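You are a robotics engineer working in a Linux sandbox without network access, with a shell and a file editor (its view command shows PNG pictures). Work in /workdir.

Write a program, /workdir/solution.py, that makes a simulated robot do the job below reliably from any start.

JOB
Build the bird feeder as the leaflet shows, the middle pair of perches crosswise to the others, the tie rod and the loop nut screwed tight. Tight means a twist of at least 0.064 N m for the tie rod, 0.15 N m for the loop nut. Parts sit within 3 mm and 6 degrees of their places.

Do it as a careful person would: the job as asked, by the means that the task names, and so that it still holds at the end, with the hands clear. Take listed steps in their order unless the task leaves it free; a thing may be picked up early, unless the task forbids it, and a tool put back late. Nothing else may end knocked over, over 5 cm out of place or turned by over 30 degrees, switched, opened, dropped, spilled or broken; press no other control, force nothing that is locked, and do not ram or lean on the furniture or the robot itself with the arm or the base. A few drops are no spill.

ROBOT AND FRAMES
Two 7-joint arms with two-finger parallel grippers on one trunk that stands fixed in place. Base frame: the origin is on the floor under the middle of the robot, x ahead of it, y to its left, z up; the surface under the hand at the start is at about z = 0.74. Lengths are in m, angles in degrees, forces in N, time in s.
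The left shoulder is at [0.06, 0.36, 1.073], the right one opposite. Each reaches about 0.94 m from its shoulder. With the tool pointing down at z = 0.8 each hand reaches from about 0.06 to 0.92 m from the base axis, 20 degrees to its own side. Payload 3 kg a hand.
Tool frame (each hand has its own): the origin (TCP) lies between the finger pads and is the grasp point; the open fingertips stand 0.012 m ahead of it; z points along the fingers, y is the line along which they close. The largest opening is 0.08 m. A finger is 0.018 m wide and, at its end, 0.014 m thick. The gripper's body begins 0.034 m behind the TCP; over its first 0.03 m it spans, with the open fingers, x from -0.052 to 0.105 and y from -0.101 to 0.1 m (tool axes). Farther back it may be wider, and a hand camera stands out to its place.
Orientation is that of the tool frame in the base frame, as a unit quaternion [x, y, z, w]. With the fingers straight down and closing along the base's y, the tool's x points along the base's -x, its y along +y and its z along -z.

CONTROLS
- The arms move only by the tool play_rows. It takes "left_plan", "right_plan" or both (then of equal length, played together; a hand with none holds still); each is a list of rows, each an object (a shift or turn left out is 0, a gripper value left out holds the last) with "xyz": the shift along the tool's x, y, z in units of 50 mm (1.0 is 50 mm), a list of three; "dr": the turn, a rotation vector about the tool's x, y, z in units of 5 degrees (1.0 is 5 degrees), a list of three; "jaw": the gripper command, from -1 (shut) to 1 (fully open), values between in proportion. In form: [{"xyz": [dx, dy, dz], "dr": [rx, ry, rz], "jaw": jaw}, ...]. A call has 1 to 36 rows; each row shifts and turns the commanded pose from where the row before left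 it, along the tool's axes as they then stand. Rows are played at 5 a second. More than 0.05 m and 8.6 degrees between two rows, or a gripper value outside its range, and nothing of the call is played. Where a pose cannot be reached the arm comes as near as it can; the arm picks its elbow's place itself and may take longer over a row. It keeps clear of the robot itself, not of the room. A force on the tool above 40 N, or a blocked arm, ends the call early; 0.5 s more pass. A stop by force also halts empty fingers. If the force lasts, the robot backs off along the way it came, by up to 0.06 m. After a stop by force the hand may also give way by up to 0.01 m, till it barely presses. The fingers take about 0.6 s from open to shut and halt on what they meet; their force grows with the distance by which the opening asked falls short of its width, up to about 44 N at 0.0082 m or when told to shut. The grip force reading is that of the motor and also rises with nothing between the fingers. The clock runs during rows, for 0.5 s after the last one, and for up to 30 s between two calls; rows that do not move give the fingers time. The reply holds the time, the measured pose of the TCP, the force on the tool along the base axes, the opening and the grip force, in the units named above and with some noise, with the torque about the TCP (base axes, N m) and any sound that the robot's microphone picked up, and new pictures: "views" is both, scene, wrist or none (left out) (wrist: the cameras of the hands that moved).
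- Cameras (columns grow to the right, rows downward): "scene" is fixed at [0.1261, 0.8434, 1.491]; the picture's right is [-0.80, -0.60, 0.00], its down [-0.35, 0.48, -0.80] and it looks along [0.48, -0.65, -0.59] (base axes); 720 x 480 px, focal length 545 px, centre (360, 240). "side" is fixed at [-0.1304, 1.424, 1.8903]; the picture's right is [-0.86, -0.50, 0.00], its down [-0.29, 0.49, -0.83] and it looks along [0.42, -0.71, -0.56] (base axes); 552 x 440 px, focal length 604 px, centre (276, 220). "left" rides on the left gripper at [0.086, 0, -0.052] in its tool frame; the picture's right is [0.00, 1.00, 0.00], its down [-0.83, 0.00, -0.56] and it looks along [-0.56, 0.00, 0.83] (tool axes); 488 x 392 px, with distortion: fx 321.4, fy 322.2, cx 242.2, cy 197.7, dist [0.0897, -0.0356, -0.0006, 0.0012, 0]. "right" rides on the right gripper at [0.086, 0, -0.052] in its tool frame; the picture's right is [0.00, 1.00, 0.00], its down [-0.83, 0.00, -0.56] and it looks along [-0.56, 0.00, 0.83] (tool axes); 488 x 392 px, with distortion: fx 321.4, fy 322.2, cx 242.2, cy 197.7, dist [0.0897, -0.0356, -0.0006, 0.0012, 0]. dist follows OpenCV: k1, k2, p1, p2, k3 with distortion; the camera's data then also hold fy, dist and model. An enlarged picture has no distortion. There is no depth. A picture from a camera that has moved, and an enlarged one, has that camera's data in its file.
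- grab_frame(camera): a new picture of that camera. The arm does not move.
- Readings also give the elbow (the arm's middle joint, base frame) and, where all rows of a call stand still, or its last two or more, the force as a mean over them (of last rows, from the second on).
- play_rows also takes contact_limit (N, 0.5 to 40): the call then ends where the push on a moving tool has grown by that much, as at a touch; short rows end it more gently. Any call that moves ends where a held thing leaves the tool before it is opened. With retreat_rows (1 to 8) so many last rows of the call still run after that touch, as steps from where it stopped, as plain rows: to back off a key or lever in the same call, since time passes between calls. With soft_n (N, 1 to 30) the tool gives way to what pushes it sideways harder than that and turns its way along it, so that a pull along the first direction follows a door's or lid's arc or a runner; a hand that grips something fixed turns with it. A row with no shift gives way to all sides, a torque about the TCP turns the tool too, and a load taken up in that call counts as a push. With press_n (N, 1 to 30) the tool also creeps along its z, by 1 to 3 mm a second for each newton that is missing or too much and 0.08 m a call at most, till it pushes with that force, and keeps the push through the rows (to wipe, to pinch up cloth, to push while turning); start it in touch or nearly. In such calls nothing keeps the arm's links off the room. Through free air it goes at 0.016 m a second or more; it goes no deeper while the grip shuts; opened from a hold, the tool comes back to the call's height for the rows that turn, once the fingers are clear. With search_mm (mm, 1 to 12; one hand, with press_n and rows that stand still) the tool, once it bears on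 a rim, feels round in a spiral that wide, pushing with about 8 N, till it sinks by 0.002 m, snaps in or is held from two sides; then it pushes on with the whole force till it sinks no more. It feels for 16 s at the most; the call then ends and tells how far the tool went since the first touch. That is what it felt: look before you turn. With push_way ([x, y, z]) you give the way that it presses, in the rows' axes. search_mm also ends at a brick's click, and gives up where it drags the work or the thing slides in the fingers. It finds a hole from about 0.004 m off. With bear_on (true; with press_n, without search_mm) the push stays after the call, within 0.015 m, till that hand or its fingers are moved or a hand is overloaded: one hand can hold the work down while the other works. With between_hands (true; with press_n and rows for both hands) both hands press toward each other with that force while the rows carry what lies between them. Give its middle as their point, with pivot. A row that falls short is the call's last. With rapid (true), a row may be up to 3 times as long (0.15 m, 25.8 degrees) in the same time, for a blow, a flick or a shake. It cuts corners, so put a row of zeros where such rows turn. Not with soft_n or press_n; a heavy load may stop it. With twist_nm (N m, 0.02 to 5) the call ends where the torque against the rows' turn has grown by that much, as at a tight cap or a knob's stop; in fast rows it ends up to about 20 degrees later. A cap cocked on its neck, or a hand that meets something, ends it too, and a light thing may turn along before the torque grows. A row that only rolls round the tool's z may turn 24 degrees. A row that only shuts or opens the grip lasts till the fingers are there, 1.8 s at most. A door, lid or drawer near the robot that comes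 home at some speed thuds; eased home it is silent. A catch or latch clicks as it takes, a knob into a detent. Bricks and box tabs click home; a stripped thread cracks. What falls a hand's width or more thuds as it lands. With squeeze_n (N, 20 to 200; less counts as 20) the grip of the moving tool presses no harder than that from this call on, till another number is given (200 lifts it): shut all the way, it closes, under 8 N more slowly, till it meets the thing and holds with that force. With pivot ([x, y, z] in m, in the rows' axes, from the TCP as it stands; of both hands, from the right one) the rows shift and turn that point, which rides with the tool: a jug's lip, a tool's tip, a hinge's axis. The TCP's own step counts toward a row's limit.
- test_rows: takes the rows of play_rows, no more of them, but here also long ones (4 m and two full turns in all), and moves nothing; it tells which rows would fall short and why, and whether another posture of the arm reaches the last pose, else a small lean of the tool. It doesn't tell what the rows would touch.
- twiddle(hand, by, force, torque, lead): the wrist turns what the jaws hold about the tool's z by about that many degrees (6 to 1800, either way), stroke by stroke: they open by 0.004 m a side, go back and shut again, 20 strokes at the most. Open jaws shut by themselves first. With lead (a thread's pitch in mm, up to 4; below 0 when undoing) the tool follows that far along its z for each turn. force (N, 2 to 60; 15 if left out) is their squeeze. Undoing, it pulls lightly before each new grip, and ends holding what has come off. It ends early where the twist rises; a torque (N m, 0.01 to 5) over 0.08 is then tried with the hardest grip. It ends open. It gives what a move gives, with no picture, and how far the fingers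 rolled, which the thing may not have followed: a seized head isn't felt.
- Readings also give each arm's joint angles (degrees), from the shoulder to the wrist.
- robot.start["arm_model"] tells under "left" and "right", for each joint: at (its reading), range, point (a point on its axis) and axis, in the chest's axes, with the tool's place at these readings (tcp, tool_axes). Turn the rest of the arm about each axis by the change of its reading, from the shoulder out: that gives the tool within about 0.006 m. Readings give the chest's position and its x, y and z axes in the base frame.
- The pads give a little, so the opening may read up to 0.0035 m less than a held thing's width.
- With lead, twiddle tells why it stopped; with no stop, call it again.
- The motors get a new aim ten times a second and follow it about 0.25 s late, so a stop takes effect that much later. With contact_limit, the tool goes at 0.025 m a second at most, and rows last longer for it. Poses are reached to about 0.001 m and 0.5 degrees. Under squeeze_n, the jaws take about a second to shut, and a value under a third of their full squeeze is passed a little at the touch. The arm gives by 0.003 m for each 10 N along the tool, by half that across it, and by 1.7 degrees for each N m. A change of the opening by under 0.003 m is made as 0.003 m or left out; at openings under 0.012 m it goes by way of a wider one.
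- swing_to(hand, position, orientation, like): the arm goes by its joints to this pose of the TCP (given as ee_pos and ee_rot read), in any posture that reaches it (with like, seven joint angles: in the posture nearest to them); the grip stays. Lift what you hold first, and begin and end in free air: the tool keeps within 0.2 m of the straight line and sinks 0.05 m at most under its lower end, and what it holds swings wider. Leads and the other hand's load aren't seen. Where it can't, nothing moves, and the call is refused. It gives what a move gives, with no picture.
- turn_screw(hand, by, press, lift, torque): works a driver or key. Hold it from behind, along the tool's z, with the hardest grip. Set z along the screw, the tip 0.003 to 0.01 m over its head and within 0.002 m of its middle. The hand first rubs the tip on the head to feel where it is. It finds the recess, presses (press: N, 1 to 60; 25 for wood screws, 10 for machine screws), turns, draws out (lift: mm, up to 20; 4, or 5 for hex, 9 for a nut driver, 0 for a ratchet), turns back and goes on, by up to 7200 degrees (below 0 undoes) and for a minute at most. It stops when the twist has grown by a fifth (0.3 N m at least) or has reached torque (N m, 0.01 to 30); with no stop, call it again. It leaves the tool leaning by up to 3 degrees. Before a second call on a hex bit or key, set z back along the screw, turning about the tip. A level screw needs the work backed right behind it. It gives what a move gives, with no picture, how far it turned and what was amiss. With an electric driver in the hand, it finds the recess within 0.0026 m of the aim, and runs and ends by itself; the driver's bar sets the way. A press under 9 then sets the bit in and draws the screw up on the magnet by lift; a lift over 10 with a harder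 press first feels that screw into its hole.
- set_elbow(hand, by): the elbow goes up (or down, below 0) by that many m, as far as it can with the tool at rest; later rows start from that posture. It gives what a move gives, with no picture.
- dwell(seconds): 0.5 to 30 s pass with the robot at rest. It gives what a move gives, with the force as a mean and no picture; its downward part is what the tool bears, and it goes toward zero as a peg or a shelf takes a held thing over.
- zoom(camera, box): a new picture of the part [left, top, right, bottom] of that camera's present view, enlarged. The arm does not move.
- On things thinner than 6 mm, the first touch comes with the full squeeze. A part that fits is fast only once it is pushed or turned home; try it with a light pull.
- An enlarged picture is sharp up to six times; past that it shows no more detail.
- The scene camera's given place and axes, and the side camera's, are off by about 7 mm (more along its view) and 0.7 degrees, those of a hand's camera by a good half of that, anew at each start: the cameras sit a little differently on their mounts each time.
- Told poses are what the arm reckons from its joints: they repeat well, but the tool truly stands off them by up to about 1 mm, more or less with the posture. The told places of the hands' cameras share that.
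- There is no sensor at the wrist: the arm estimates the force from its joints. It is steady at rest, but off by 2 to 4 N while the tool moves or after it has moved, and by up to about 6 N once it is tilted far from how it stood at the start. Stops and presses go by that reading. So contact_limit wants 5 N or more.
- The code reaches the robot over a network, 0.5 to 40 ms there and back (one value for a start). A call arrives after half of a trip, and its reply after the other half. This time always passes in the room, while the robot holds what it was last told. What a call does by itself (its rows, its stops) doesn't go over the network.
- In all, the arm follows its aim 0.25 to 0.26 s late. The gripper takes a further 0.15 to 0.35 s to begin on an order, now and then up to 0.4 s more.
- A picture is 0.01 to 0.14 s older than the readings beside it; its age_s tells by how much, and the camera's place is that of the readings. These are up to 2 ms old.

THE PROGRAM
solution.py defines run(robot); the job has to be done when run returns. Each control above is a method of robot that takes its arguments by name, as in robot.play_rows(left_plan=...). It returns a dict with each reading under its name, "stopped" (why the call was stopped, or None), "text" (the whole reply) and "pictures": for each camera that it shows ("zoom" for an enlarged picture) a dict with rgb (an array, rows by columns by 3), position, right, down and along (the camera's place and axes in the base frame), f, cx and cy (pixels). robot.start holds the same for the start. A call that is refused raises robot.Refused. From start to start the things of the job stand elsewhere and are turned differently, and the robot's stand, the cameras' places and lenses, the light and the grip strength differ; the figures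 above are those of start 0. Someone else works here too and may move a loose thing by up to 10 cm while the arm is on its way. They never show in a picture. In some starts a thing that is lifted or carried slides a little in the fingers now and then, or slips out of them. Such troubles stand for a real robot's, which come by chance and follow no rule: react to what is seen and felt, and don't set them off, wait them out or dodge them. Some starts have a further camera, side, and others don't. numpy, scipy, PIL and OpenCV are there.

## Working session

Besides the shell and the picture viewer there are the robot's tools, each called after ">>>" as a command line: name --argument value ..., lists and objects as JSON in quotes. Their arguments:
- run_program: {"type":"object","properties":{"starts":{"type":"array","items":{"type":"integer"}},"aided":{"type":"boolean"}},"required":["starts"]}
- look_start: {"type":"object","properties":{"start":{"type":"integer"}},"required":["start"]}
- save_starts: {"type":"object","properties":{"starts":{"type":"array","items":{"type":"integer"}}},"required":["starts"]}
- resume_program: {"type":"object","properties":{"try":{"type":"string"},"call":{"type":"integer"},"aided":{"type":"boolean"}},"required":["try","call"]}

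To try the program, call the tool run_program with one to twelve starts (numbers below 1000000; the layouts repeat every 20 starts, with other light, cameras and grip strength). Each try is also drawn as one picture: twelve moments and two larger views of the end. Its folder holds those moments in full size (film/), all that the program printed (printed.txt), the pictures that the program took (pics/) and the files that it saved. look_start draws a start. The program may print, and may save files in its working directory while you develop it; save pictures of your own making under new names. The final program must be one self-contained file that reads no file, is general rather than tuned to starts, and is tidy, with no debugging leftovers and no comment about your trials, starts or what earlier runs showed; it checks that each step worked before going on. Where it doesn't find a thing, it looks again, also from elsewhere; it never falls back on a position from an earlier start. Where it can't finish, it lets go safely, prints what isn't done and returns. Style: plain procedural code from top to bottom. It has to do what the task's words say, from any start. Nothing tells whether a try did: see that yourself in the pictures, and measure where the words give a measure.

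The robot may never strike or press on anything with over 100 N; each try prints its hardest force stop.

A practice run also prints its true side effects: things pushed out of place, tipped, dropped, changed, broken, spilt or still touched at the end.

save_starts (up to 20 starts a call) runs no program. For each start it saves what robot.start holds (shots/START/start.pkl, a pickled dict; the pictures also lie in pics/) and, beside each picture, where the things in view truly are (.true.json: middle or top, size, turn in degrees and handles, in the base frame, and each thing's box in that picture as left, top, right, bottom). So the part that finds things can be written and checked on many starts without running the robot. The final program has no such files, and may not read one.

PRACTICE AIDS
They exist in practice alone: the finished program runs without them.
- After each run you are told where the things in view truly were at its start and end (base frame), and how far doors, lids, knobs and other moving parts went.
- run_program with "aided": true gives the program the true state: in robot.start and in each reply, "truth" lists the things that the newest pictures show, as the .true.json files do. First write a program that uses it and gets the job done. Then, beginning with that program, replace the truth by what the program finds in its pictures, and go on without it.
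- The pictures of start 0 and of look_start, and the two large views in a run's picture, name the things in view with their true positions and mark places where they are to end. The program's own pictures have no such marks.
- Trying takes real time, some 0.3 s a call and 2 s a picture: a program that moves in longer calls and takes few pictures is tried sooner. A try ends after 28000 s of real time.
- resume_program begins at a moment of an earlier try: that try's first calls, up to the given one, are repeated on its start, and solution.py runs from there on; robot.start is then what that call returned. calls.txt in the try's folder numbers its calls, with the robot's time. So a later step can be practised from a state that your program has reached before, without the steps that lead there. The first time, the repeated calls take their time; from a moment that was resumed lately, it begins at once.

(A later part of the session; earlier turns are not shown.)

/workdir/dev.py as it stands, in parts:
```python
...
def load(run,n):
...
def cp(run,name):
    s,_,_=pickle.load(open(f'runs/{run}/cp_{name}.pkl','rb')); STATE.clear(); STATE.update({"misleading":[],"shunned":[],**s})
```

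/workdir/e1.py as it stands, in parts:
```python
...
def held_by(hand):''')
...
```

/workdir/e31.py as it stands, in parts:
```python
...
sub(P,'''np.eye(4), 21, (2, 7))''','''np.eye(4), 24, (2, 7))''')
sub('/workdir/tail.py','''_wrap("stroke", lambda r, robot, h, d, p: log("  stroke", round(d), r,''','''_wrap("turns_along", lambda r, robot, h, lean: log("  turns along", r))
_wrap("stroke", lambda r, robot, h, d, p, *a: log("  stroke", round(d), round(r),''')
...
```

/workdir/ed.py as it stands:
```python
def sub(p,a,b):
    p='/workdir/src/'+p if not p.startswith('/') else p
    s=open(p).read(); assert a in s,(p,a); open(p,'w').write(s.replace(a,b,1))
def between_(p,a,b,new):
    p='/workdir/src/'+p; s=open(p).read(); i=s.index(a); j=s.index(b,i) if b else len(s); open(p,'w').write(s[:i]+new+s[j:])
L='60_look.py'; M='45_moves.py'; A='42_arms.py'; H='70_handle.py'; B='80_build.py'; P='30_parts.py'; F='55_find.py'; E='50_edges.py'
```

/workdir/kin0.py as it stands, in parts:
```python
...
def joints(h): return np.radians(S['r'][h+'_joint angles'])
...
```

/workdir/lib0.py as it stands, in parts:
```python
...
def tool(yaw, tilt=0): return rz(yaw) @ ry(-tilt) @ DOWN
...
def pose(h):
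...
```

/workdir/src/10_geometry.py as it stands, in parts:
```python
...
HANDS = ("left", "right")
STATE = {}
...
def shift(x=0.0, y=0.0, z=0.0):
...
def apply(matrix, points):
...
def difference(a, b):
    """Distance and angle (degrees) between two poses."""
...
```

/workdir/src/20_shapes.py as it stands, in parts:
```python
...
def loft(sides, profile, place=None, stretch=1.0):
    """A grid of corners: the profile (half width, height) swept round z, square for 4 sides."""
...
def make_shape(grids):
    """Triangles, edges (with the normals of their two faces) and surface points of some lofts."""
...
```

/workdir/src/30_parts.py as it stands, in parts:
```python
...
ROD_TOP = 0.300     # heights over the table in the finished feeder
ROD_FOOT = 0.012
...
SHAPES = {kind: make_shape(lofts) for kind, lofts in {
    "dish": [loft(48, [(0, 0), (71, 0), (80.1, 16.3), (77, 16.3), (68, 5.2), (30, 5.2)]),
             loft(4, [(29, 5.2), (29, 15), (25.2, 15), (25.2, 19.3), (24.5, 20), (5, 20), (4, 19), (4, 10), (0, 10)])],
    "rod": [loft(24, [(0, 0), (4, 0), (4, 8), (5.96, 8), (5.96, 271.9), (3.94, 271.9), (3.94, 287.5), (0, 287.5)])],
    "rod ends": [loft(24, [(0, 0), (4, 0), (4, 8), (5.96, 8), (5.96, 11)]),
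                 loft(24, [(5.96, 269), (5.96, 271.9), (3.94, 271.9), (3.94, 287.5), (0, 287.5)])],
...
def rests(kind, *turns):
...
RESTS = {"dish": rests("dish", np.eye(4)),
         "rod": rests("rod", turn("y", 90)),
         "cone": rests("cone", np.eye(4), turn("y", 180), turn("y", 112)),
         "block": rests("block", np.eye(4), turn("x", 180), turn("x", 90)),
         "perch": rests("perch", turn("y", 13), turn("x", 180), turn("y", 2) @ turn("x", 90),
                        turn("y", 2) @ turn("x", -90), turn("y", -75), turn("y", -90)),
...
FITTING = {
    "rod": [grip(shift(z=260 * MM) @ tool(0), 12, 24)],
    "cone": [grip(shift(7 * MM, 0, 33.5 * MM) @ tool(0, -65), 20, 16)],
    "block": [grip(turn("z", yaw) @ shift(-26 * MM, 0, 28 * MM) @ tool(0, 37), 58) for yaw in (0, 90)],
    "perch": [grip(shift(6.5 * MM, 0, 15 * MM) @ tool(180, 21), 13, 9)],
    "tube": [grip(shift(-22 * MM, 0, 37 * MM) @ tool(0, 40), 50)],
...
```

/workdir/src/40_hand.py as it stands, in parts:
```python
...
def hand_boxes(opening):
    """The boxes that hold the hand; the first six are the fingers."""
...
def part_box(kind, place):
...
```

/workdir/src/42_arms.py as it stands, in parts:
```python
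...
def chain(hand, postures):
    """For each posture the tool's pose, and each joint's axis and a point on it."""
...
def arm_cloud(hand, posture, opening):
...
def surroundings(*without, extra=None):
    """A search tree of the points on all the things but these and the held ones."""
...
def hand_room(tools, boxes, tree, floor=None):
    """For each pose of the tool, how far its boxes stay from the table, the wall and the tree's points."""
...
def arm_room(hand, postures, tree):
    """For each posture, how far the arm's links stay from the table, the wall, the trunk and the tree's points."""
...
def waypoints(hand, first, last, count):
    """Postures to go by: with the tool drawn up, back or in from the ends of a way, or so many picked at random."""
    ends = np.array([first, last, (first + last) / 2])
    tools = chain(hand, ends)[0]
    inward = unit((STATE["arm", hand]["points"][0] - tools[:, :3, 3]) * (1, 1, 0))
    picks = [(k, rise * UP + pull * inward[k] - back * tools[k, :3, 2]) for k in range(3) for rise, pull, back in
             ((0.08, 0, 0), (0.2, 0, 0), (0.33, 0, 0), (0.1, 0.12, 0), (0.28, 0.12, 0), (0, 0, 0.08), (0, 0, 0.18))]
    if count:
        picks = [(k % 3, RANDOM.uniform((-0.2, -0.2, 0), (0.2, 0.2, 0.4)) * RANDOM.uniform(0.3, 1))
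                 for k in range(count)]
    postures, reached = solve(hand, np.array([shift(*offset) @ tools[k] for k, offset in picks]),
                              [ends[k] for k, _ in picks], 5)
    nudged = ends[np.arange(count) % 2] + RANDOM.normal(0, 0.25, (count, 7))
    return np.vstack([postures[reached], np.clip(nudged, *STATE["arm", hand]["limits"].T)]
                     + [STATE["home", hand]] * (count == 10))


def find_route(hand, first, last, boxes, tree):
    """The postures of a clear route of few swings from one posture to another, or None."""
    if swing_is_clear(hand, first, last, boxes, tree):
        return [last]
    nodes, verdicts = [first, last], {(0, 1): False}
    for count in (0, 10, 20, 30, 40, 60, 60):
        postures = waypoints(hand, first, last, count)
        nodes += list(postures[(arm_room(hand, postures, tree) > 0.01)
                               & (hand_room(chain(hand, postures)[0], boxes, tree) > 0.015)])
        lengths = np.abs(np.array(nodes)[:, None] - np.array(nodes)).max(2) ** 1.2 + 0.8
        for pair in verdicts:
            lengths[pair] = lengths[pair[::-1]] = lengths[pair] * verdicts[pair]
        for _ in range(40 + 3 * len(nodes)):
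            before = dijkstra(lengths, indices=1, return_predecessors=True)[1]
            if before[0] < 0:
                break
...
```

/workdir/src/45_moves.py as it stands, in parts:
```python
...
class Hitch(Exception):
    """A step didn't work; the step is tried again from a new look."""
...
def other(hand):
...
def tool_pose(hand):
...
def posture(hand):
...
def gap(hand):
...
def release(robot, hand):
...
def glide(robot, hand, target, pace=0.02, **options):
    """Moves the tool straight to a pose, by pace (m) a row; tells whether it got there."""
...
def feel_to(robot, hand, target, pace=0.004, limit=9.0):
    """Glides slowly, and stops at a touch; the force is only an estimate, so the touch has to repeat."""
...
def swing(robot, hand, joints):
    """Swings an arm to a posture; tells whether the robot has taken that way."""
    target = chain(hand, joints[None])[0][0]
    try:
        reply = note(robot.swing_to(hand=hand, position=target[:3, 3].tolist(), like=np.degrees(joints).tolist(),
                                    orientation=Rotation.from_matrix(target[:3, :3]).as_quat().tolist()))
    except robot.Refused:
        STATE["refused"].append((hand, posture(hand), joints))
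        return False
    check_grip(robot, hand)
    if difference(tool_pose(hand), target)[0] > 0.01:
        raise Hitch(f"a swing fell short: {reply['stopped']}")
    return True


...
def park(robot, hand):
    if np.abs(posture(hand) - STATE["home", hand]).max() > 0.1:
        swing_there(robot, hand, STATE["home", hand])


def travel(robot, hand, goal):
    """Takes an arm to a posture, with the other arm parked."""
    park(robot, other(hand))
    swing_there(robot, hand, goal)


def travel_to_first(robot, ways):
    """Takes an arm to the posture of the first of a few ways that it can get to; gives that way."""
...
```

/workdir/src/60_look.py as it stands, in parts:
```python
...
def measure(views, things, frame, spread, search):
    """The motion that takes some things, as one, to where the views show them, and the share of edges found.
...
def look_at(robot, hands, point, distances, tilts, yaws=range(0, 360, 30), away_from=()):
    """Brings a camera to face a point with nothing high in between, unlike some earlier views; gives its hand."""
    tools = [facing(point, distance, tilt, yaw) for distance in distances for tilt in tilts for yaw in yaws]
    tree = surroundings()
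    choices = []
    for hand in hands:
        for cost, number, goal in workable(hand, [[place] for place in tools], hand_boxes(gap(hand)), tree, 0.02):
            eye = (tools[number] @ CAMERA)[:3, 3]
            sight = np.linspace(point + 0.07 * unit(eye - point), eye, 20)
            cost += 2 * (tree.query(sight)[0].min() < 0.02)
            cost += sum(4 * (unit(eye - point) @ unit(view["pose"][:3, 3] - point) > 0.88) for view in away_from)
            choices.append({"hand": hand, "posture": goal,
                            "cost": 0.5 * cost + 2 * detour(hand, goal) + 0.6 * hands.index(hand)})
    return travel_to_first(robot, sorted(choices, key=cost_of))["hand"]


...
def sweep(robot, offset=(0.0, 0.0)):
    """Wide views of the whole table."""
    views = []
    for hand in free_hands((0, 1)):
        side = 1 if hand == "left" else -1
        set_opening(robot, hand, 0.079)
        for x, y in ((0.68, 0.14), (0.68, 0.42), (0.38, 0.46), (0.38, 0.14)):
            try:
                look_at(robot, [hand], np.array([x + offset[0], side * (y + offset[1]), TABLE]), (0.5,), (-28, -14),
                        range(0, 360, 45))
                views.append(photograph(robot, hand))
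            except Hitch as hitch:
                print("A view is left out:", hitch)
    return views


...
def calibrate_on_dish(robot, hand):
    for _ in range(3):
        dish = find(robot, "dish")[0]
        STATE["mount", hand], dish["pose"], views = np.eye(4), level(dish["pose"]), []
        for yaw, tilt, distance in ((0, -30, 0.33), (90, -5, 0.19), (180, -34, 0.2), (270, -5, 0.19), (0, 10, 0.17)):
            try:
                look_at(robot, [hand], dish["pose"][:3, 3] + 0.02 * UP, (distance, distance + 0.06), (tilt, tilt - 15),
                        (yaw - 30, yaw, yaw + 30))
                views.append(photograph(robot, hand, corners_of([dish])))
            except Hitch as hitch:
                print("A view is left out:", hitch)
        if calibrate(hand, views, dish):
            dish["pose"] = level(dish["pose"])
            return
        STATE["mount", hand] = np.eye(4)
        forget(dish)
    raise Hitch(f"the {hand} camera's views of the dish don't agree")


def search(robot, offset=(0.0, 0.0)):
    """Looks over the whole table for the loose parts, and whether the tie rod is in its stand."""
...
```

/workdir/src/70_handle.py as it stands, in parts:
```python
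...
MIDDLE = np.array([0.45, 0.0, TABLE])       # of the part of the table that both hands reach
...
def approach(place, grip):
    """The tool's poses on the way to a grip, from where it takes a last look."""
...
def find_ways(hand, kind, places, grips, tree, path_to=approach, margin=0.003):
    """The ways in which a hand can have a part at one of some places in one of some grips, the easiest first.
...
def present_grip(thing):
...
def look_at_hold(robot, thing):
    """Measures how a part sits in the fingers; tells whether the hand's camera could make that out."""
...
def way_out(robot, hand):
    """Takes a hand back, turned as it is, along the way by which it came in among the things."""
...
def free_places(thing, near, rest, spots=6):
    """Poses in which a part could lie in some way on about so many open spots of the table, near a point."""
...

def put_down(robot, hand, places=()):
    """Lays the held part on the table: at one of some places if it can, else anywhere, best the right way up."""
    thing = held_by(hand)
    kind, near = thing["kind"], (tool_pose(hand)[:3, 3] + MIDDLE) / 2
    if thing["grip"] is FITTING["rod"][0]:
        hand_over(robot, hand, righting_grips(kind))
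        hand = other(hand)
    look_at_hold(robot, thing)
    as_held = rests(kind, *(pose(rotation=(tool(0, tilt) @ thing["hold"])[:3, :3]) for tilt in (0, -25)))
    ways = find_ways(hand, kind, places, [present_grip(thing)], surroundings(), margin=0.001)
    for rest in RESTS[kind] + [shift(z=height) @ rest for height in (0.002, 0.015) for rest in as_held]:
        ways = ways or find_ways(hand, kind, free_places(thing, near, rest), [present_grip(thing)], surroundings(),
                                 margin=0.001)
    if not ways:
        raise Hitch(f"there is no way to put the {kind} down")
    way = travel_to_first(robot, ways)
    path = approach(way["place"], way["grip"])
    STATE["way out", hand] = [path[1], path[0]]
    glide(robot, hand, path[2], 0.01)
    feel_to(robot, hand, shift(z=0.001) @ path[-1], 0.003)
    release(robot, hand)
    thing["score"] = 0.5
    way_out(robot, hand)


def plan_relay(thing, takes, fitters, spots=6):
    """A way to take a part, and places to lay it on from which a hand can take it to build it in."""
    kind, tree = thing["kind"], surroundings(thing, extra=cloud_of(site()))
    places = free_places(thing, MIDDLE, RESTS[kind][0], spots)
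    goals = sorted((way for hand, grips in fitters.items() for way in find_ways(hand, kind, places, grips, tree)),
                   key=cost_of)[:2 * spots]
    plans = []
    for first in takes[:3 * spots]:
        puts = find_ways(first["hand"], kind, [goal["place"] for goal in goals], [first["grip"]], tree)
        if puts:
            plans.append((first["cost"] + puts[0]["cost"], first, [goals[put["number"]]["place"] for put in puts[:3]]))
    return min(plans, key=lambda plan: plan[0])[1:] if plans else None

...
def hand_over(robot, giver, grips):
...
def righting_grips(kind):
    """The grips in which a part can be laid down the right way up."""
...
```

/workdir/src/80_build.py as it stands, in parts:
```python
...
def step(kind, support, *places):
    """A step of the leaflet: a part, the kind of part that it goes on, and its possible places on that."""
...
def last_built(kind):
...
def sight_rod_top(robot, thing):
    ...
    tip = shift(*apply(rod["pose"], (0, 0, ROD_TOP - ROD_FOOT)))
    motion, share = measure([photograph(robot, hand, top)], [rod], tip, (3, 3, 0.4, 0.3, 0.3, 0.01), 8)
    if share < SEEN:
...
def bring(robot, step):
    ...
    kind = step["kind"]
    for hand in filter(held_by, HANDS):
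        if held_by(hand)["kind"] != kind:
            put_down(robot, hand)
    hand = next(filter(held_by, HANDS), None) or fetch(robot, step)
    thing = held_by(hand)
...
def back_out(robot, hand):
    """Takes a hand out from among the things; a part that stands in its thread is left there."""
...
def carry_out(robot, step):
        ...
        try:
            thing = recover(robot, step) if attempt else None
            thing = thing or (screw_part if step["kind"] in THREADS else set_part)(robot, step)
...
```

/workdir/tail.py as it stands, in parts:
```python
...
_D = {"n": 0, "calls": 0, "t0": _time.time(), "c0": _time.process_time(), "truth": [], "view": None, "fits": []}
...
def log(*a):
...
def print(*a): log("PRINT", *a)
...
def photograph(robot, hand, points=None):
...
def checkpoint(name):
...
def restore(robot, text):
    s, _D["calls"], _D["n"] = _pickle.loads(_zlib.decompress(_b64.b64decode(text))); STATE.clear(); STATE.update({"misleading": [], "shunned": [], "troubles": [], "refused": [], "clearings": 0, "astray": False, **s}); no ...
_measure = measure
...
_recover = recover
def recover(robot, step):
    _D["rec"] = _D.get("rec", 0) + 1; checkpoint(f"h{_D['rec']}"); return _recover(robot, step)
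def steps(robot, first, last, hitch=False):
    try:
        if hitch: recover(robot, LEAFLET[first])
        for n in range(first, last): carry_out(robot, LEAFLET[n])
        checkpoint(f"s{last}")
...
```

```bash
cd /workdir && awk '{t=$1; gsub(/[\[s]/,"",t); if ((t+0>340 && t+0<400) || (t+0>600 && t+0<760)) print}' runs/036_start61/log.txt | grep -vE "checkpoint|fit (block|dish)" | cut -c1-150
```

```text
[344s c186 v38]   descend True [-0.1 -0.2  0.6] [-2.3, 0.9, 0.8]
[348s c190 v39]   seated True err [-2.  -1.   1.4] lean 0.2/0 yaw 67.2/-113.0
[348s c190 v39] STEP 3 perch
[356s c194 v40]   looked perch [('perch', 0.63, 'err [ 1.9 -1.2 -1.1] lean 2.0/2 yaw -154.6/-156.0'), ('perch', 0.7, 'err [ 1.  -0.3 -1.1] lean 2.0/2 
[362s c197 v41]     fit perch [40, 41] 0.85 [0.2 0.5 0.3] [ 0.  -0.2  0.1]
[362s c197 v41]     fit perch [41] 0.90 [-0. -0.  0.] [ 0.  0. -0.]
[362s c197 v41]   sharpen right perch err [ 1.6 -0.  -0.7] lean 2.1/2 yaw -155.5/-156.0
[369s c203 v41]   grasp right perch 0.013
[372s c205 v42]     fit perch [42] 0.78 [ 1.2 -0.6 -0.8] [ 0.1  1.2 -0.8]
[372s c205 v42]   hold err [ 0.2 -0.7  0.5] lean 1.0/1 yaw -154.6/-155.0
[380s c208 v42]   watcher left [0.4676 0.0081 0.8404] perch way -113
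[382s c211 v44]     fit perch [43, 44] 0.74 [ 0.8 -0.9 -0.4] [-0.   1.  -0.5]
[382s c211 v44]   hold err [1.4 0.4 0.5] lean 0.3/1 yaw -112.7/-113.0
[382s c211 v44]   support err [ 0.6 -0.2  0.2] lean 0.0/0 yaw 67.8/-113.0
[383s c214 v46]     fit perch [45, 46] 0.64 [ 1.4 -0.8 -0.5] [ 0.2  1.3 -0.4]
[383s c214 v46]   hold err [ 0.7 -0.8  0.4] lean 0.4/0 yaw -112.3/-112.0
[383s c214 v46]   support err [0.7 0.7 0.4] lean 0.0/0 yaw 68.0/-113.0
[389s c221 v46]   ! play_rows stopped in row 4 (right hand): the force on the tool changed by as much as was asked; the  
[390s c222 v46]   ! play_rows stopped in row 3 (right hand): the force on the tool changed by as much as was asked; the  
[391s c222 v46]   descend False [ 0.5 -0.9  9. ] [0.3, -0.8, 0.9]
[391s c222 v46] PRINT Fitting the perch: the perch doesn't go into its seat.
[603s c365 v80]     fit tube [80] 0.88 [0.1 0.  0.1] [0.1 0.  0.3]
[603s c365 v80]     fit tube [80] 0.88 [ 0.2  0.2 -0.5] [-0.   0.1  0.4]
[603s c365 v80]   seated True err [-1.6 -0.5  0.4] lean 0.1/0 yaw -83.7/-173.0
[603s c365 v80] STEP 6 block
[608s c368 v81]   looked block [('block', 0.57, 'err [-1.8 -0.3 -0. ] lean 0.1/0 yaw 98.4/-81.0')]
[613s c371 v82]   sharpen left block err [-1.3 -0.8  0.7] lean 0.1/0 yaw -81.6/-81.0
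[621s c377 v82]   grasp left block 0.058
[624s c379 v83]   hold err [-0.9 -0.7  0.3] lean 0.4/0 yaw -81.0/-81.0
[631s c383 v84]   hold err [-1.  -1.2 -0.2] lean 0.3/0 yaw 6.3/7.0
[631s c384 v85]     fit rod [85] 0.45 [ 0.5 -0.4  0.4] [ 0.1  0.2 -0. ]
[631s c384 v85]   rod top [ 0.6111 -0.0506  1.0408] axis [ 0.6108 -0.0504]
[640s c387 v86]     fit tube [86] 0.73 [-0.1  0.3 -0.3] [0.  0.1 0.1]
[640s c387 v86]   hold err [-1.4 -1.5  0.4] lean 0.3/0 yaw 6.2/6.0
[640s c387 v86]   support err [-1.3 -0.4  0.1] lean 0.0/0 yaw -83.6/-173.0
[647s c394 v86]   descend True [0.3 0.1 0.3] [1.0, -0.8, -0.7]
[651s c398 v87]     fit tube [87] 0.98 [-0.1 -0.5  0. ] [ 0.   0.2 -0. ]
[651s c398 v87]     fit tube [87] 1.00 [-0.   0.1  0. ] [ 0.2  0.1 -0. ]
[651s c398 v87]   seated True err [-0.  -0.7 -0.4] lean 0.2/0 yaw 6.7/7.0
[651s c398 v87] STEP 7 perch
[660s c403 v88]   looked perch [('perch', 0.72, 'err [ 0.9 -0.9 -1.7] lean 2.1/2 yaw -156.1/-156.0'), ('perch', 0.67, 'err [ 3.2 -0.4 -1.7] lean 1.9/2
[666s c406 v89]     fit perch [88, 89] 0.87 [ 0.9  0.5 -0.3] [-0.2 -0.1  0.4]
[666s c406 v89]     fit perch [89] 0.91 [-0. -0.  0.] [ 0. -0. -0.]
[666s c406 v89]   sharpen right perch err [ 1.6 -0.5 -1.1] lean 2.1/2 yaw -156.2/-157.0
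[673s c412 v89]   grasp right perch 0.0132
[676s c414 v90]     fit perch [90] 0.80 [ 1.4 -0.6 -0.5] [ 0.1  0.9 -0.9]
[676s c414 v90]   hold err [ 0.8 -1.3 -0.2] lean 1.4/2 yaw -155.3/-156.0
[684s c417 v90]   watcher left [0.5815 0.1971 0.948 ] perch way -173
[686s c420 v92]     fit perch [91, 92] 0.33 [0.7 1.7 0.5] [-0.6  1.2 -0.5]
[686s c420 v92]     fit perch [91, 92] 0.38 [ 3.1 -0.5  5.4] [ 0.5 -2.2  0. ]
[686s c420 v92]     fit perch [91, 92] 0.26 [ 6.4 -3.6  2. ] [-0.7  8.9  0.2]
[686s c420 v92]     fit perch [91, 92] 0.72 [ 2.  -0.4  1.6] [ 0.1  4.4 -0.5]
[686s c420 v92]     fit perch [91, 92] 0.29 [-0.7 -0.7  8. ] [-2.2 22.4 -0.6]
[686s c420 v92]     fit perch [91, 92] 0.38 [-0.  -0.  -1.5] [ 1.   9.8 -1.1]
[686s c420 v92]     fit perch [91, 92] 0.35 [-2.5  1.  -3.9] [-0.8 -0.1  3.1]
[686s c420 v92]     fit perch [91, 92] 0.30 [-8.9 -2.3  0.6] [2.7 2.1 1.4]
[686s c420 v92]   hold err [ 0.5 -0.1  0.3] lean 8.3/9 yaw -173.7/-174.0
[686s c420 v92]   support err [ 1.3 -0.1  0.1] lean 0.0/0 yaw 7.5/7.0
[686s c420 v92] PRINT Fitting the perch: the perch has moved in the fingers, and leaves the arm no room.
[704s c427 v94]   located err [-2.2 -0.3  0. ] lean 0.0/0 yaw -174.3/-84.0
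[704s c428 v95]     fit perch [95] 0.85 [-0.1 -0.2 -0.3] [ 0.1 -0.3 -0.1]
[704s c428 v95]   hold err [ 0.7 -1.1  0.2] lean 13.2/13 yaw -179.4/-180.0
[704s c429 v96]     fit perch [96] 0.84 [-0.1 -0.2 -0.2] [ 0.1 -0.3 -0.1]
[704s c429 v96]   hold err [ 0.8 -1.1  0.1] lean 13.2/13 yaw -179.4/-180.0
[708s c431 v96]   ! swing_to stopped (right hand): the held thing left the tool; the commanded pose is now the measured heard: thud
[711s c432 v96]   ! play_rows  heard: thud, thud
[712s c432 v96] PRINT Fitting the perch: the perch has slipped out of the fingers.
[722s c437 v98]   located err [-0.1 -0.6  0. ] lean 0.0/0 yaw -173.3/-84.0
[722s c437 v98]     fit perch [97, 98] 0.29 [-2.8  1.9  0.1] [-0.   2.4 -0.5]
[722s c437 v98]     fit perch [97, 98] 0.33 [-1.9 -2.8  2.4] [-0.7  0.9  0.7]
[722s c437 v98]     fit perch [97, 98] 0.29 [-2.9 -1.5  6.9] [-0.4 -0.7 -4.1]
[722s c437 v98]     fit perch [97, 98] 0.57 [-2.1  1.   3. ] [ 0.3 -3.2 -1.3]
[722s c437 v98]     fit perch [97, 98] 0.43 [ 0.7  3.9 -1.6] [-2.3  6.6 -5.7]
[722s c437 v98]     fit perch [97, 98] 0.55 [-8.9  3.1  0.7] [-1.5  0.9 -3.1]
[722s c437 v98]   at place (0.57, 'err [-63.   51.6  83.6] lean 3.3/5 yaw -173.5/-84.0')
[725s c439 v99]     fit perch [99] 0.32 [-1.2 -0.1  0.8] [ 0.3 -3.6 -2.5]
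[725s c439 v99]     fit perch [99] 0.36 [ 1.5 -0.5 -2. ] [ 0.7 -0.  -0.3]
[725s c439 v99]   seated False err [-64.7  52.1  81.7] lean 3.5/5 yaw -173.8/-84.0
[728s c441 v100]     fit perch [99, 100] 0.20 [-2.1 -1.   1.9] [-0.2 -0.6 -2.7]
[728s c441 v100]     fit perch [99, 100] 0.28 [-0.6 -1.8 -1.6] [-0.   0.3 -0.7]
[728s c441 v100]   seated False err [-50.5 -66.8  80. ] lean 3.2/5 yaw -174.5/96.0
[731s c443 v101]     fit perch [99, 100, 101] 0.22 [-1.1 -0.2  3.4] [-0.4 -0.9 -0.7]
[731s c443 v101]     fit perch [99, 100, 101] 0.25 [0.8 1.8 1.4] [ 0.8  0.2 -0.3]
[731s c443 v101]   seated False err [-65.1  52.5  81.3] lean 3.4/5 yaw -174.8/-84.0
[742s c449 v102]     fit perch [99, 100, 101, 102] 0.14 [ 3.9 -1.2  1.1] [-0.1  0.7  0.8]
[742s c449 v102]     fit perch [99, 100, 101, 102] 0.14 [ 4.6 -0.3  1.4] [9.8 1.7 1.1]
[742s c449 v102]     fit perch [102] 0.06 [-0. -0.  0.] [ 0. -0. -0.]
[742s c449 v102] PRINT Fitting the perch: the perch isn't where it was seen.
[758s c455 v104]   located err [0.9 0.8 0. ] lean 0.0/0 yaw -173.1/-84.0
[758s c455 v104]     fit perch [103, 104] 0.30 [-2.8 -4.5 -0.2] [ 2.5  5.5 -5.3]
[758s c455 v104]     fit perch [103, 104] 0.22 [0.8 6.1 1.7] [ 0.2 -1.1  2.3]
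[758s c455 v104]     fit perch [103, 104] 0.31 [-4.5 -7.5 -1.2] [ 4.   8.7 -3.2]
[758s c455 v104]     fit perch [103, 104] 0.26 [-0.5 -8.8 -0. ] [3.4 5.8 1.4]
[758s c455 v104]     fit perch [103, 104] 0.32 [-0.3  3.5 -0.7] [-1.6  5.9 -5.2]
[758s c455 v104]     fit perch [103, 104] 0.30 [ 0.2  0.1 -1. ] [-0.2  3.9 -6.4]
[758s c455 v104]   at place None
```

```bash
cd /workdir && grep -B4 "tie rod isn't\|tube doesn't sit in" runs/036_start65/log.txt | cut -c1-130; grep -B3 "tie rod isn't" runs/036_start70/log.txt | cut -c1-130; python vw.py 036_start65:137 036_start65:142 036_start70:109 036_start70:110; python -c "
import cv2; im=cv2.imread('v/a.png'); cv2.imwrite('v/a.png',cv2.resize(im,None,fx=.8,fy=.8,interpolation=cv2.INTER_AREA))"
```

```text
[926s c607 v137]     fit tube [137] 0.32 [ 3.5  1.4 -1.3] [  0.2 -10.3   1.5]
[926s c607 v137]     fit tube [137] 0.35 [ 0.9 -0.3 -0.9] [-0.4 19.8 -1. ]
[926s c607 v137]     fit tube [137] 0.30 [3.2 0.1 5.3] [-0.1 -3.4 -0.4]
[926s c607 v137]     fit tube [137] 0.17 [3.8 0.1 5.6] [ 1.4 10.5  0.2]
[926s c607 v137] PRINT Fitting the tube: the tube doesn't sit in the fingers as it should.
--
[955s c618 v141]     fit tube [141] 0.58 [-0.9  0.2  0.5] [ 0.   0.5 -0.1]
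[955s c618 v141]     fit tube [141] 0.59 [-0.9  0.2  0.5] [ 0.1  0.6 -0.1]
[955s c618 v141]   hold err [0.6 0.  0. ] lean 0.7/1 yaw 146.8/147.0
[955s c619 v142]     fit rod [142] 0.31 [-2.3  1.7 -0. ] [-0.2  0.1 -0. ]
[955s c619 v142] PRINT Fitting the tube: the tie rod isn't where it was seen.
[832s c522 v109]     fit tube [109] 0.73 [ 0.  -0.3 -0.1] [-0.1 -0.1  0.4]
[832s c522 v109]   hold err [-0.3  0.7  0.4] lean 0.8/0 yaw -149.0/31.0
[832s c523 v110]     fit rod [110] 0.32 [-0.2 -0.2 -0.4] [ 0.1 -0.  -0. ]
[832s c523 v110] PRINT Fitting the tube: the tie rod isn't where it was seen.
```

View /workdir/v/a.png

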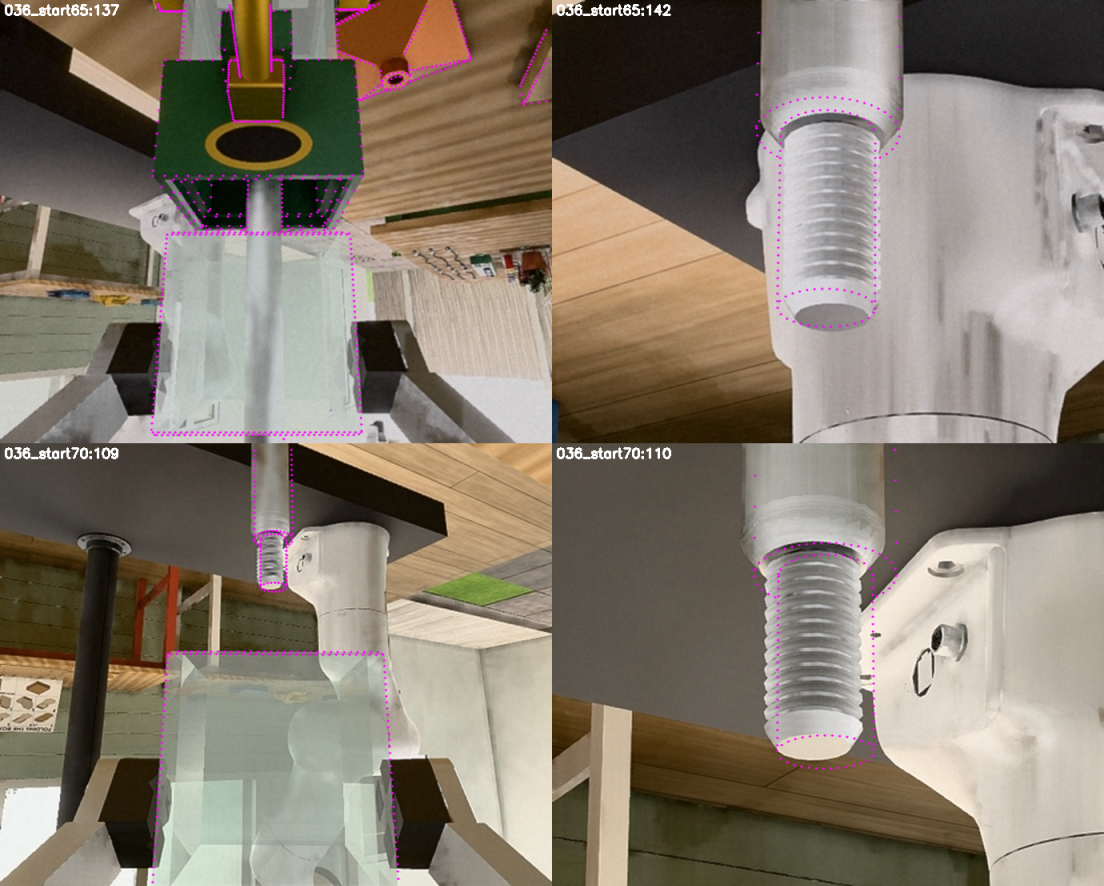

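```bash
cd /workdir && cat > t64.py <<'EOF'
from dev import *
import re
from multiprocessing import Pool
def rod(r,tip,ch,sh,top=287.5): return make_shape([loft(24,[(0,0),(4,0),(4,8),(5.96,8),(5.96,271.9-sh),(5.96-sh,271.9),(r,271.9),(r,top-ch),(tip,top),(0,top)])])
V=[SHAPES['rod'],rod(3.94,3.1,.9,.6),rod(3.85,3.1,1.2,.6),rod(3.85,3.1,1.2,.6,288),rod(3.75,3.1,1.2,.6,288),rod(3.85,3.2,.8,.5,288)]
jobs=[]
for d in sorted(glob.glob('runs/036_start*')):
    kind=None
    for l in open(d+'/log.txt'):
        if 'STEP' in l: kind=l.split()[-1]
        if 'rod top' in l or "tie rod isn't" in l: jobs.append((d[5:],int(re.search(r' v(\d+)\]',l).group(1)),kind))
def job(j):
    v=load(j[0],j[1]); r=last_built('rod'); tip=shift(*apply(r['pose'],(0,0,ROD_TOP-ROD_FOOT))); out=[]
    for s in V:
        SHAPES['rod']=s; m,sh=measure([v],[r],tip,(3,3,.4,.3,.3,.01),8); out.append([sh,*((m@tip-tip)[:3,3]*1000)])
    return out
R=np.array(Pool(4).map(job,jobs)); K=np.array([j[2] for j in jobs])
for k in sorted(set(K)):
    r=R[K==k]; print(k,len(r),'mean',r[:,:,0].mean(0).round(2),'min',r[:,:,0].min(0).round(2),'xy rms',np.sqrt((r[:,:,1:3]**2).sum(2).mean(0)).round(2),'z',r[:,:,3].mean(0).round(2))
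EOF
python t64.py
```

```text
block 30 mean [0.48 0.47 0.46 0.45 0.42 0.41] min [0.32 0.27 0.25 0.33 0.27 0.28] xy rms [1.82 2.68 2.75 2.67 2.78 2.24] z [ 0.29  0.12 -0.01 -0.14 -0.38  0.07]
cone 10 mean [0.72 0.55 0.54 0.56 0.51 0.47] min [0.6  0.44 0.48 0.5  0.43 0.39] xy rms [1.48 1.2  1.14 1.16 1.17 1.34] z [ 0.12  0.09  0.12 -0.05  0.05  0.09]
nut 9 mean [0.74 0.55 0.41 0.48 0.39 0.39] min [0.52 0.46 0.34 0.38 0.32 0.32] xy rms [1.19 1.23 1.49 1.21 1.44 1.24] z [0.32 0.22 0.   0.04 0.01 0.13]
roof 9 mean [0.72 0.51 0.43 0.46 0.43 0.44] min [0.57 0.34 0.3  0.28 0.35 0.37] xy rms [1.6  1.6  1.67 1.42 1.53 1.57] z [0.14 0.13 0.09 0.02 0.05 0.14]
tube 32 mean [0.47 0.48 0.47 0.46 0.42 0.42] min [0.32 0.32 0.33 0.29 0.33 0.26] xy rms [2.08 1.74 2.31 2.6  2.75 3.06] z [0.07 0.02 0.18 0.24 0.07 0.05]
```

```bash
cd /workdir && python - <<'EOF'
s=open('t64.py').read()
s=s.replace("v=load(j[0],j[1]); r=","w=load(j[0],j[1]-1); v=load(j[0],j[1]); r=").replace("for s in V:","for s in ([v],[w],[v,w]):").replace("SHAPES['rod']=s; m,sh=measure([v],","m,sh=measure(s,")
open('t64.py','w').write(s)
EOF
python t64.py
```

```text
block 30 mean [0.48 0.7  0.57] min [0.32 0.45 0.47] xy rms [1.82 1.9  1.67] z [0.29 0.16 0.34]
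cone 10 mean [0.72 0.69 0.68] min [0.6  0.62 0.61] xy rms [1.48 1.37 1.47] z [ 0.12 -0.01  0.12]
nut 9 mean [0.74 0.71 0.72] min [0.52 0.62 0.53] xy rms [1.19 1.23 1.19] z [ 0.32 -0.06  0.29]
roof 9 mean [0.72 0.74 0.72] min [0.57 0.65 0.68] xy rms [1.6  1.51 1.58] z [ 0.14 -0.01  0.08]
tube 32 mean [0.47 0.74 0.57] min [0.32 0.65 0.43] xy rms [2.08 1.89 1.95] z [0.07 0.13 0.11]
```

```bash
cd /workdir && awk '{t=$1; gsub(/[\[s]/,"",t); if ((t+0>1015 && t+0<1125)) print}' runs/036_start66/log.txt | grep -vE " fit " | cut -c1-130; awk '{t=$1; gsub(/[\[s]/,"",t); if ((t+0>400 && t+0<480)) print}' runs/036_start61/log.txt | grep -vE "checkpoint| fit |play_rows" | cut -c1-130; cat t41.py | head -30
```

```text
[1018s c647 v142]   seated True err [-0.1  0.2  0.6] lean 5.8/5 yaw -169.5/-170.0
[1018s c647 v142] checkpoint s13 cpu 127 real 1123
[1018s c647 v142] STEP 13 tube
[1031s c654 v144]   looked tube []
[1035s c657 v145]   looked tube [('tube', 0.7, 'err [-0.4 -0.1  0.5] lean 0.3/0 yaw 64.7/154.0')]
[1042s c666 v145] PRINT Fitting the tube: the left arm finds no clear way.
[1042s c666 v145] checkpoint h2 cpu 130 real 1141
[1056s c670 v147]   located err [0.3 0.3 0. ] lean 0.0/0 yaw -79.3/-79.0
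[1060s c674 v148]   looked tube [('tube', 0.71, 'err [-0.4  0.1  0.4] lean 0.3/0 yaw 64.7/154.0')]
[1070s c683 v149]   sharpen left tube err [-1.2  0.1  0.5] lean 0.3/0 yaw -25.5/154.0
[1077s c687 v149]   grasp left tube 0.05
[1079s c689 v150]   hold err [-0.4 -0.   0.8] lean 0.3/0 yaw -25.3/155.0
[1079s c689 v150] PRINT Fitting the tube: the left arm finds no clear way.
[1079s c689 v150] checkpoint h3 cpu 145 real 1183
[1079s c689 v150] PRINT Trying another posture: the left arm finds no clear way
[1079s c689 v150] PRINT Trying another posture: the left arm finds no clear way
[1079s c689 v150] PRINT Trying another posture: the left arm finds no clear way
[1079s c689 v150] PRINT Trying another posture: the left arm finds no clear way
[1079s c689 v150] PRINT Fitting the tube: no arm can be brought there.
[1079s c689 v150] checkpoint h4 cpu 165 real 1206
[1079s c689 v150] PRINT Trying another posture: the left arm finds no clear way
[1079s c689 v150] PRINT Trying another posture: the left arm finds no clear way
[407s c228 v48]   located err [-1.3 -1.6  0. ] lean 0.0/0 yaw -23.8/67.0
[407s c229 v49]   hold err [-0.6 -0.7  1.1] lean 22.0/22 yaw -179.2/-180.0
[420s c233 v49]   watcher left [0.4677 0.0088 0.8393] perch way -113
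[421s c236 v51]   hold err [ 1.5 -0.3  0.3] lean 3.0/3 yaw -113.5/-114.0
[421s c236 v51]   support err [0.9 0.4 0.1] lean 0.0/0 yaw 67.5/-113.0
[422s c239 v53]   hold err [1.2 0.2 0.2] lean 0.4/0 yaw -112.8/-113.0
[422s c239 v53]   support err [1.3 0.  0.1] lean 0.0/0 yaw 67.5/-113.0
[430s c246 v53]   descend True [-0.2 -0.   0.6] [-0.8, 1.1, 2.1]
[434s c251 v55]   seated True err [ 1.3 -0.6  0.1] lean 5.3/5 yaw -112.7/-113.0
[434s c251 v55] STEP 4 perch
[444s c256 v56]   looked perch [('perch', 0.6, 'err [ 0.5  0.5 -0.8] lean 2.0/2 yaw -159.2/-158.0')]
[451s c260 v57]   feeder err [ 1.2 -0.7  0. ] lean 0.0/0 yaw -22.5/67.0
[468s c270 v58]   feeder err [-0.3 -0.6  0. ] lean 0.0/0 yaw -173.0/-83.0
[468s c270 v58]   turned (150,) err [-0.3 -0.6  0. ] lean 0.0/0 yaw -173.0/-83.0
[477s c274 v59]   sharpen right perch err [ 1.5 -0.8 -1.4] lean 1.9/2 yaw -157.9/-158.0
exec(open('dev.py').read())
cp('028_start34','h2'); st=LEAFLET[10]; STATE['troubles']=[]
for t in STATE['things']: print(t['kind'],middle_of(t['kind'],t['pose']).round(3),round(heading(t['pose'])),t.get('built',''))
thing=[t for t in things_of('block') if not t.get('built')][0]
for hand in HANDS:
  print(hand,np.degrees(posture(hand)).round(0), tool_pose(hand)[:3,3],len(STATE['refused']))
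  print(' fits',[(round(w['cost'],2),w['angle']) for w in fitting_options(st,hand)])
  ways=ways_to_take(thing,hand,FITTING['block']); print(' carrying',len(ways_to_take(thing,hand,CARRYING['block'],.0005)))
  for w in ways:
    goal=w['posture']; T=chain(hand,goal[None])[0]
    boxes = hand_boxes(w['grip']['opening']); idle=other(hand)
    tree = surroundings(extra=arm_cloud(idle, STATE['home',idle], gap(idle)))
    print(round(w['cost'],2),np.degrees(goal).round(0),T[0,:3,3],T[0,:3,2],'arm',arm_room(hand,goal[None],tree),'hand',hand_room(T,boxes,tree))
    STATE['refused']=[]
    for k in range(2):
        t=time.time(); r=find_route(hand,posture(hand),goal,boxes,tree); print('route',r and np.degrees(r).round(0).tolist(),round(time.time()-t,1))
print(np.degrees(STATE['home','left']))
hand='left'; w=ways_to_take(thing,hand,FITTING['block'])[0]; goal=w['posture']; boxes=hand_boxes(w['grip']['opening'])
tree = surroundings(extra=arm_cloud('right', STATE['home','right'], gap('right')))
for a,b in ((posture(hand),STATE['home',hand]),(STATE['home',hand],goal)):
    for k in range(3):
        t=time.time(); r=find_route(hand,a,b,boxes,tree); print('route',r and np.degrees(r).round(0).tolist(),round(time.time()-t,1))
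```

```bash
cd /workdir && awk '{t=$1; gsub(/[\[s]/,"",t); if ((t+0>1079 && t+0<1200)) print}' runs/036_start66/log.txt | grep -vE " fit " | cut -c1-130 | head -8; cat > t65.py <<'EOF'
from dev import *
cp('036_start66','h2'); print('h2',np.degrees(posture('left')).round(), tool_pose('left')[:3,3]); 
for r in STATE['refused']: print('  refused',np.degrees(r[1]).round(),np.degrees(r[2]).round())
cp('036_start66','h3'); hand='left'; thing=held_by(hand); q=posture(hand); T=tool_pose(hand)
print(np.degrees(q).round(),T[:3,3],T[:3,2],last_built('dish')['pose'][:3,3],len(STATE['refused']),np.degrees(STATE['home',hand]).round(),np.degrees(STATE['arm',hand]['limits']).round().T)
boxes = hand_boxes(gap(hand)) + [part_box(thing["kind"], thing["hold"])]
tree = surroundings(extra=arm_cloud('right', posture('right'), gap('right')))
print(arm_room(hand,q[None],tree),[hand_room(T[None],[b],tree)[0].round(3) for b in boxes])
for k in range(4):
    t=time.time(); r=find_route(hand,q,STATE['home',hand],boxes,tree); print('route',r and np.degrees(r).round(0).tolist(),round(time.time()-t,1))
EOF
python t65.py
```

```text
[1132s c696 v152]   located err [-0.2  0.1  0. ] lean 0.0/0 yaw -79.4/-79.0
[1132s c697 v153]   hold err [-0.1  0.6  0.8] lean 39.9/40 yaw 0.4/-180.0
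[1144s c702 v154]   hold err [ 0.7  0.6 -0.1] lean 0.4/0 yaw -169.5/11.0
[1144s c703 v155]   rod top [0.6156 0.255  1.0411] axis [0.6138 0.2541]
[1149s c706 v156]   hold err [0.5 0.7 0.1] lean 0.1/0 yaw -169.4/11.0
[1149s c706 v156]   support err [-0.   0.1  0.5] lean 0.0/0 yaw -169.4/10.0
[1155s c713 v156]   descend True [0.2 0.1 0.2] [0.3, -2.0, 2.3]
[1159s c717 v157]   seated True err [0.4 0.3 0.7] lean 0.1/0 yaw -169.1/11.0
h2 [-19. -11.  48. 158. -27.  46. -21.] [0.3834 0.2673 0.8907]
  refused [-31.   6.  48. 158. -56.  43.  -2.] [ -93.   61.   95.  165. -121.   42.   73.]
  refused [-31.   6.  48. 158. -56.  43.  -2.] [-84.  29.  97. 167. -76.  43.  26.]
  refused [-31.   6.  48. 158. -56.  43.  -2.] [-104.   65.  121.  165.  -88.   44.   56.]
  refused [-31.   6.  48. 158. -56.  43.  -2.] [-86.  64. 114. 165. -69.  82.  26.]
  refused [-19. -11.  48. 158. -27.  46. -21.] [-84.  29.  97. 167. -76.  43.  26.]
[ -80.   67.   77.  159. -138.   46.   79.] [0.4425 0.1835 0.8566] [ 0.578  -0.2764 -0.7678] [0.6143 0.2543 0.74  ] 0 [-13. -41. -20. 140. -13.  80. -26.] [[-159.  -94. -159.   11. -159.    0. -204.]
 [ 159.   94.  159.  169.  159.  174.  114.]]
[0.025] [np.float64(0.025), np.float64(0.025), np.float64(0.025), np.float64(0.025), np.float64(0.025), np.float64(0.025), np.float64(0.025), np.float64(0.025), np.float64(0.025), np.float64(0.025), np.float64(0.025), np.float64(0.025), np.float64(0.025)]
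route None 4.4
route [[-76.0, 64.0, 87.0, 163.0, -130.0, 51.0, 85.0], [-99.0, 38.0, 68.0, 146.0, -137.0, 42.0, 84.0], [-13.0, -41.0, -20.0, 140.0, -13.0, 80.0, -26.0]] 0.3
route None 5.0
route None 4.9
```

```bash
cd /workdir && cat > e1.py <<'EOF'
from ed import *
between_(H,'def put_down','def plan_relay','''def ways_to_put(thing, near, places=()):
    """Ways to lay a held part on the table: at one of some places, else near a point, best the right way up."""
    hand, kind, grips = thing["hand"], thing["kind"], [present_grip(thing)]
    as_held = rests(kind, *(pose(rotation=(tool(0, tilt) @ thing["hold"])[:3, :3]) for tilt in (0, -25)))
    ways = find_ways(hand, kind, places, grips, surroundings(), margin=0.001)
    for rest in RESTS[kind] + [shift(z=height) @ rest for height in (0.002, 0.015) for rest in as_held]:
        ways = ways or find_ways(hand, kind, free_places(thing, near, rest), grips, surroundings(), margin=0.001)
    return ways


def hold_aside(robot, hand):
    """Takes a held part out of the other hand's way, if it can be to low over an open spot of the table."""
    ways = ways_to_put(held_by(hand), MIDDLE + (0, 0.5 if hand == "left" else -0.5, 0))
    middle = last_built("dish")["pose"]
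    ways = [way for way in ways if difference(way["place"], middle)[0] > 0.2]
    travel_to_first(robot, ways[:3] + [{"hand": hand, "posture": STATE["home", hand]}])


def put_down(robot, hand, places=()):
    """Lays the held part on the table, best at one of some places; a hanging tie rod is handed over for that."""
    thing = held_by(hand)
    if thing["grip"] is FITTING["rod"][0]:
        hand_over(robot, hand, righting_grips("rod"))
        hand = other(hand)
    look_at_hold(robot, thing)
    ways = ways_to_put(thing, (tool_pose(hand)[:3, 3] + MIDDLE) / 2, places)
    if not ways:
        raise Hitch(f"there is no way to put the {thing['kind']} down")
    way = travel_to_first(robot, ways)
    path = approach(way["place"], way["grip"])
    STATE["way out", hand] = [path[1], path[0]]
    glide(robot, hand, path[2], 0.01)
    feel_to(robot, hand, shift(z=0.001) @ path[-1], 0.003)
    release(robot, hand)
    thing["score"] = 0.5
    way_out(robot, hand)


''')
sub(M,'''    if np.abs(posture(hand) - STATE["home", hand]).max() > 0.1:''','''    if not held_by(hand) and np.abs(posture(hand) - STATE["home", hand]).max() > 0.1:''')
sub(M,'''"""Takes an arm to a posture, with the other arm parked."""''','''"""Takes an arm to a posture, with the other arm parked unless that holds something."""''')
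sub(M,'''    target = chain(hand, joints[None])[0][0]
    try:''','''    target, start = chain(hand, joints[None])[0][0], posture(hand)
    try:''')
sub(M,'''        STATE["refused"].append((hand, posture(hand), joints))
        return False
''','''        STATE["refused"].append((hand, start, joints))
        return False
    STATE["trail", hand] = STATE["trail", hand][-10:] + [start, joints]
''')
sub(A,'''    return np.vstack([postures[reached], np.clip(nudged, *STATE["arm", hand]["limits"].T)]
                     + [STATE["home", hand]] * (count == 10))''','''    return np.vstack([postures[reached], np.clip(nudged, *STATE["arm", hand]["limits"].T)])''')
sub(A,'''        postures = waypoints(hand, first, last, count)
''','''        known = [STATE["home", hand], *STATE["trail", hand]] if count == 10 else []
        postures = np.vstack([waypoints(hand, first, last, count), *known])
''')
sub(L,'''        STATE["mount", hand] = np.eye(4)
        STATE["home"''','''        STATE["mount", hand], STATE["trail", hand] = np.eye(4), []
        STATE["home"''')
sub(L,'''    tree = surroundings()
    choices = []
''','''    holder = next(filter(held_by, HANDS), None)
    tree, choices = surroundings(extra=arm_cloud(holder, posture(holder), gap(holder)) if holder else None), []
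''')
sub(B,'''    motion, share = measure([photograph(robot, hand, top)], [rod]''','''    motion, share = measure([view, photograph(robot, hand, top)], [rod]''')
sub(B,'''    views = []
    top = corners_of''','''    for hand in filter(held_by, HANDS):
        hold_aside(robot, hand)
    views = []
    top = corners_of''')
sub(B,'''def recover(robot, step):
    """Backs the hands out and looks at everything anew; gives the step's part if that turns out to be in place."""
    kind = step["kind"]
    for hand in HANDS:
        back_out(robot, hand)
''','''def recover(robot, step, attempt):
    """Backs the hands out and looks at everything anew; gives the step's part if that turns out to be in place.

    With the part still in a hand, every other attempt follows at once.
    """
    kind = step["kind"]
    for hand in HANDS:
        back_out(robot, hand)
    if any(map(held_by, HANDS)) and attempt % 2:
        return None
''')
sub(B,'recover(robot, step) if attempt','recover(robot, step, attempt) if attempt')
sub('/workdir/tail.py','''def recover(robot, step):
    _D["rec"] = _D.get("rec", 0) + 1; checkpoint(f"h{_D['rec']}"); return _recover(robot, step)''','''def recover(robot, step, attempt=2):
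    _D["rec"] = _D.get("rec", 0) + 1; checkpoint(f"h{_D['rec']}"); return _recover(robot, step, attempt)''')
sub('/workdir/tail.py','''"clearings": 0, "astray": False, **s}''','''"clearings": 0, "astray": False, ("trail", "left"): [], ("trail", "right"): [], **s}''')
sub('/workdir/dev.py','''STATE.update({"misleading":[],"shunned":[],**s})''','''STATE.update({"misleading":[],"shunned":[],("trail","left"):[],("trail","right"):[],**s})''')
EOF
python e1.py; awk 'length>120' src/*.py; echo '_wrap("hold_aside", lambda r, robot, h: log("  aside", h, tool_pose(h)[:3, 3]))' >> tail.py
cat > t66.py <<'EOF'
import glob,re,pickle,numpy as np
for f in sorted(glob.glob('runs/0*/log.txt')):
    L=open(f).read().split('\n')
    for i,l in enumerate(L):
        if 'slipped out' in l:
            m=[re.search(r'checkpoint (h\d+)',x) for x in L[i:i+3]]; m=[x for x in m if x]
            if not m: continue
            s=pickle.load(open(f.replace('log.txt',f'cp_{m[0].group(1)}.pkl'),'rb'))[0]
            g=[x for x in L[:i] if ' grasp ' in x]
            if not g: continue
            g=g[-1]; h=g.split()[4]; dt=int(re.match(r'\[(\d+)',l).group(1))-int(re.match(r'\[(\d+)',g).group(1))
            how=[x.split()[4] for x in L[max(0,i-3):i] if 'left the tool' in x]
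            print(f[5:-8],g.split()[5],h,dt,how,np.round(s['now'][h+'_ee_pos'],2))
EOF
python t66.py
```

```text
022_start3 tube left 2 ['play_rows'] [0.71 0.32 0.83]
024_start26 block left 4 ['swing_to'] [0.47 0.34 0.94]
024_start26 perch left 2 ['play_rows'] [ 0.59 -0.11  0.8 ]
025_start11 perch left 6 ['play_rows'] [0.55 0.19 0.8 ]
025_start22 rod right 2 ['play_rows'] [ 0.6  -0.32  1.06]
028_start38 block left 2 ['play_rows'] [0.51 0.23 0.81]
028_start38 tube left 2 ['play_rows'] [0.54 0.47 0.85]
028_start38 perch left 2 ['play_rows'] [ 0.56 -0.31  0.81]
030_start54 cone left 5 ['swing_to'] [0.51 0.29 0.98]
032_start21 cone right 30 [] [ 0.61 -0.05  0.9 ]
032_start23 block left 4 ['play_rows'] [0.67 0.21 0.83]
032_start23 nut right 9 ['swing_to'] [ 0.56 -0.21  1.16]
032_start28 tube right 8 ['swing_to'] [0.47 0.25 1.09]
032_start28 block right 4 ['play_rows'] [0.36 0.01 0.85]
032_start56 block left 3 ['play_rows'] [0.52 0.27 0.83]
032_start62 perch right 2 ['play_rows'] [ 0.53 -0.08  0.8 ]
032_start62 perch left 3 ['play_rows'] [0.49 0.11 0.84]
032_start74 perch left 3 ['play_rows'] [0.55 0.33 0.82]
032_start82 perch right 3 ['play_rows'] [0.83 0.04 0.8 ]
033_start55 rod right 50 ['swing_to'] [ 0.62 -0.05  1.04]
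036_start61 perch right 39 ['swing_to'] [0.42 0.06 1.05]
036_start61 tube left 7 ['swing_to'] [0.62 0.36 0.94]
036_start63 nut right 3 ['play_rows'] [ 0.64 -0.45  0.81]
```

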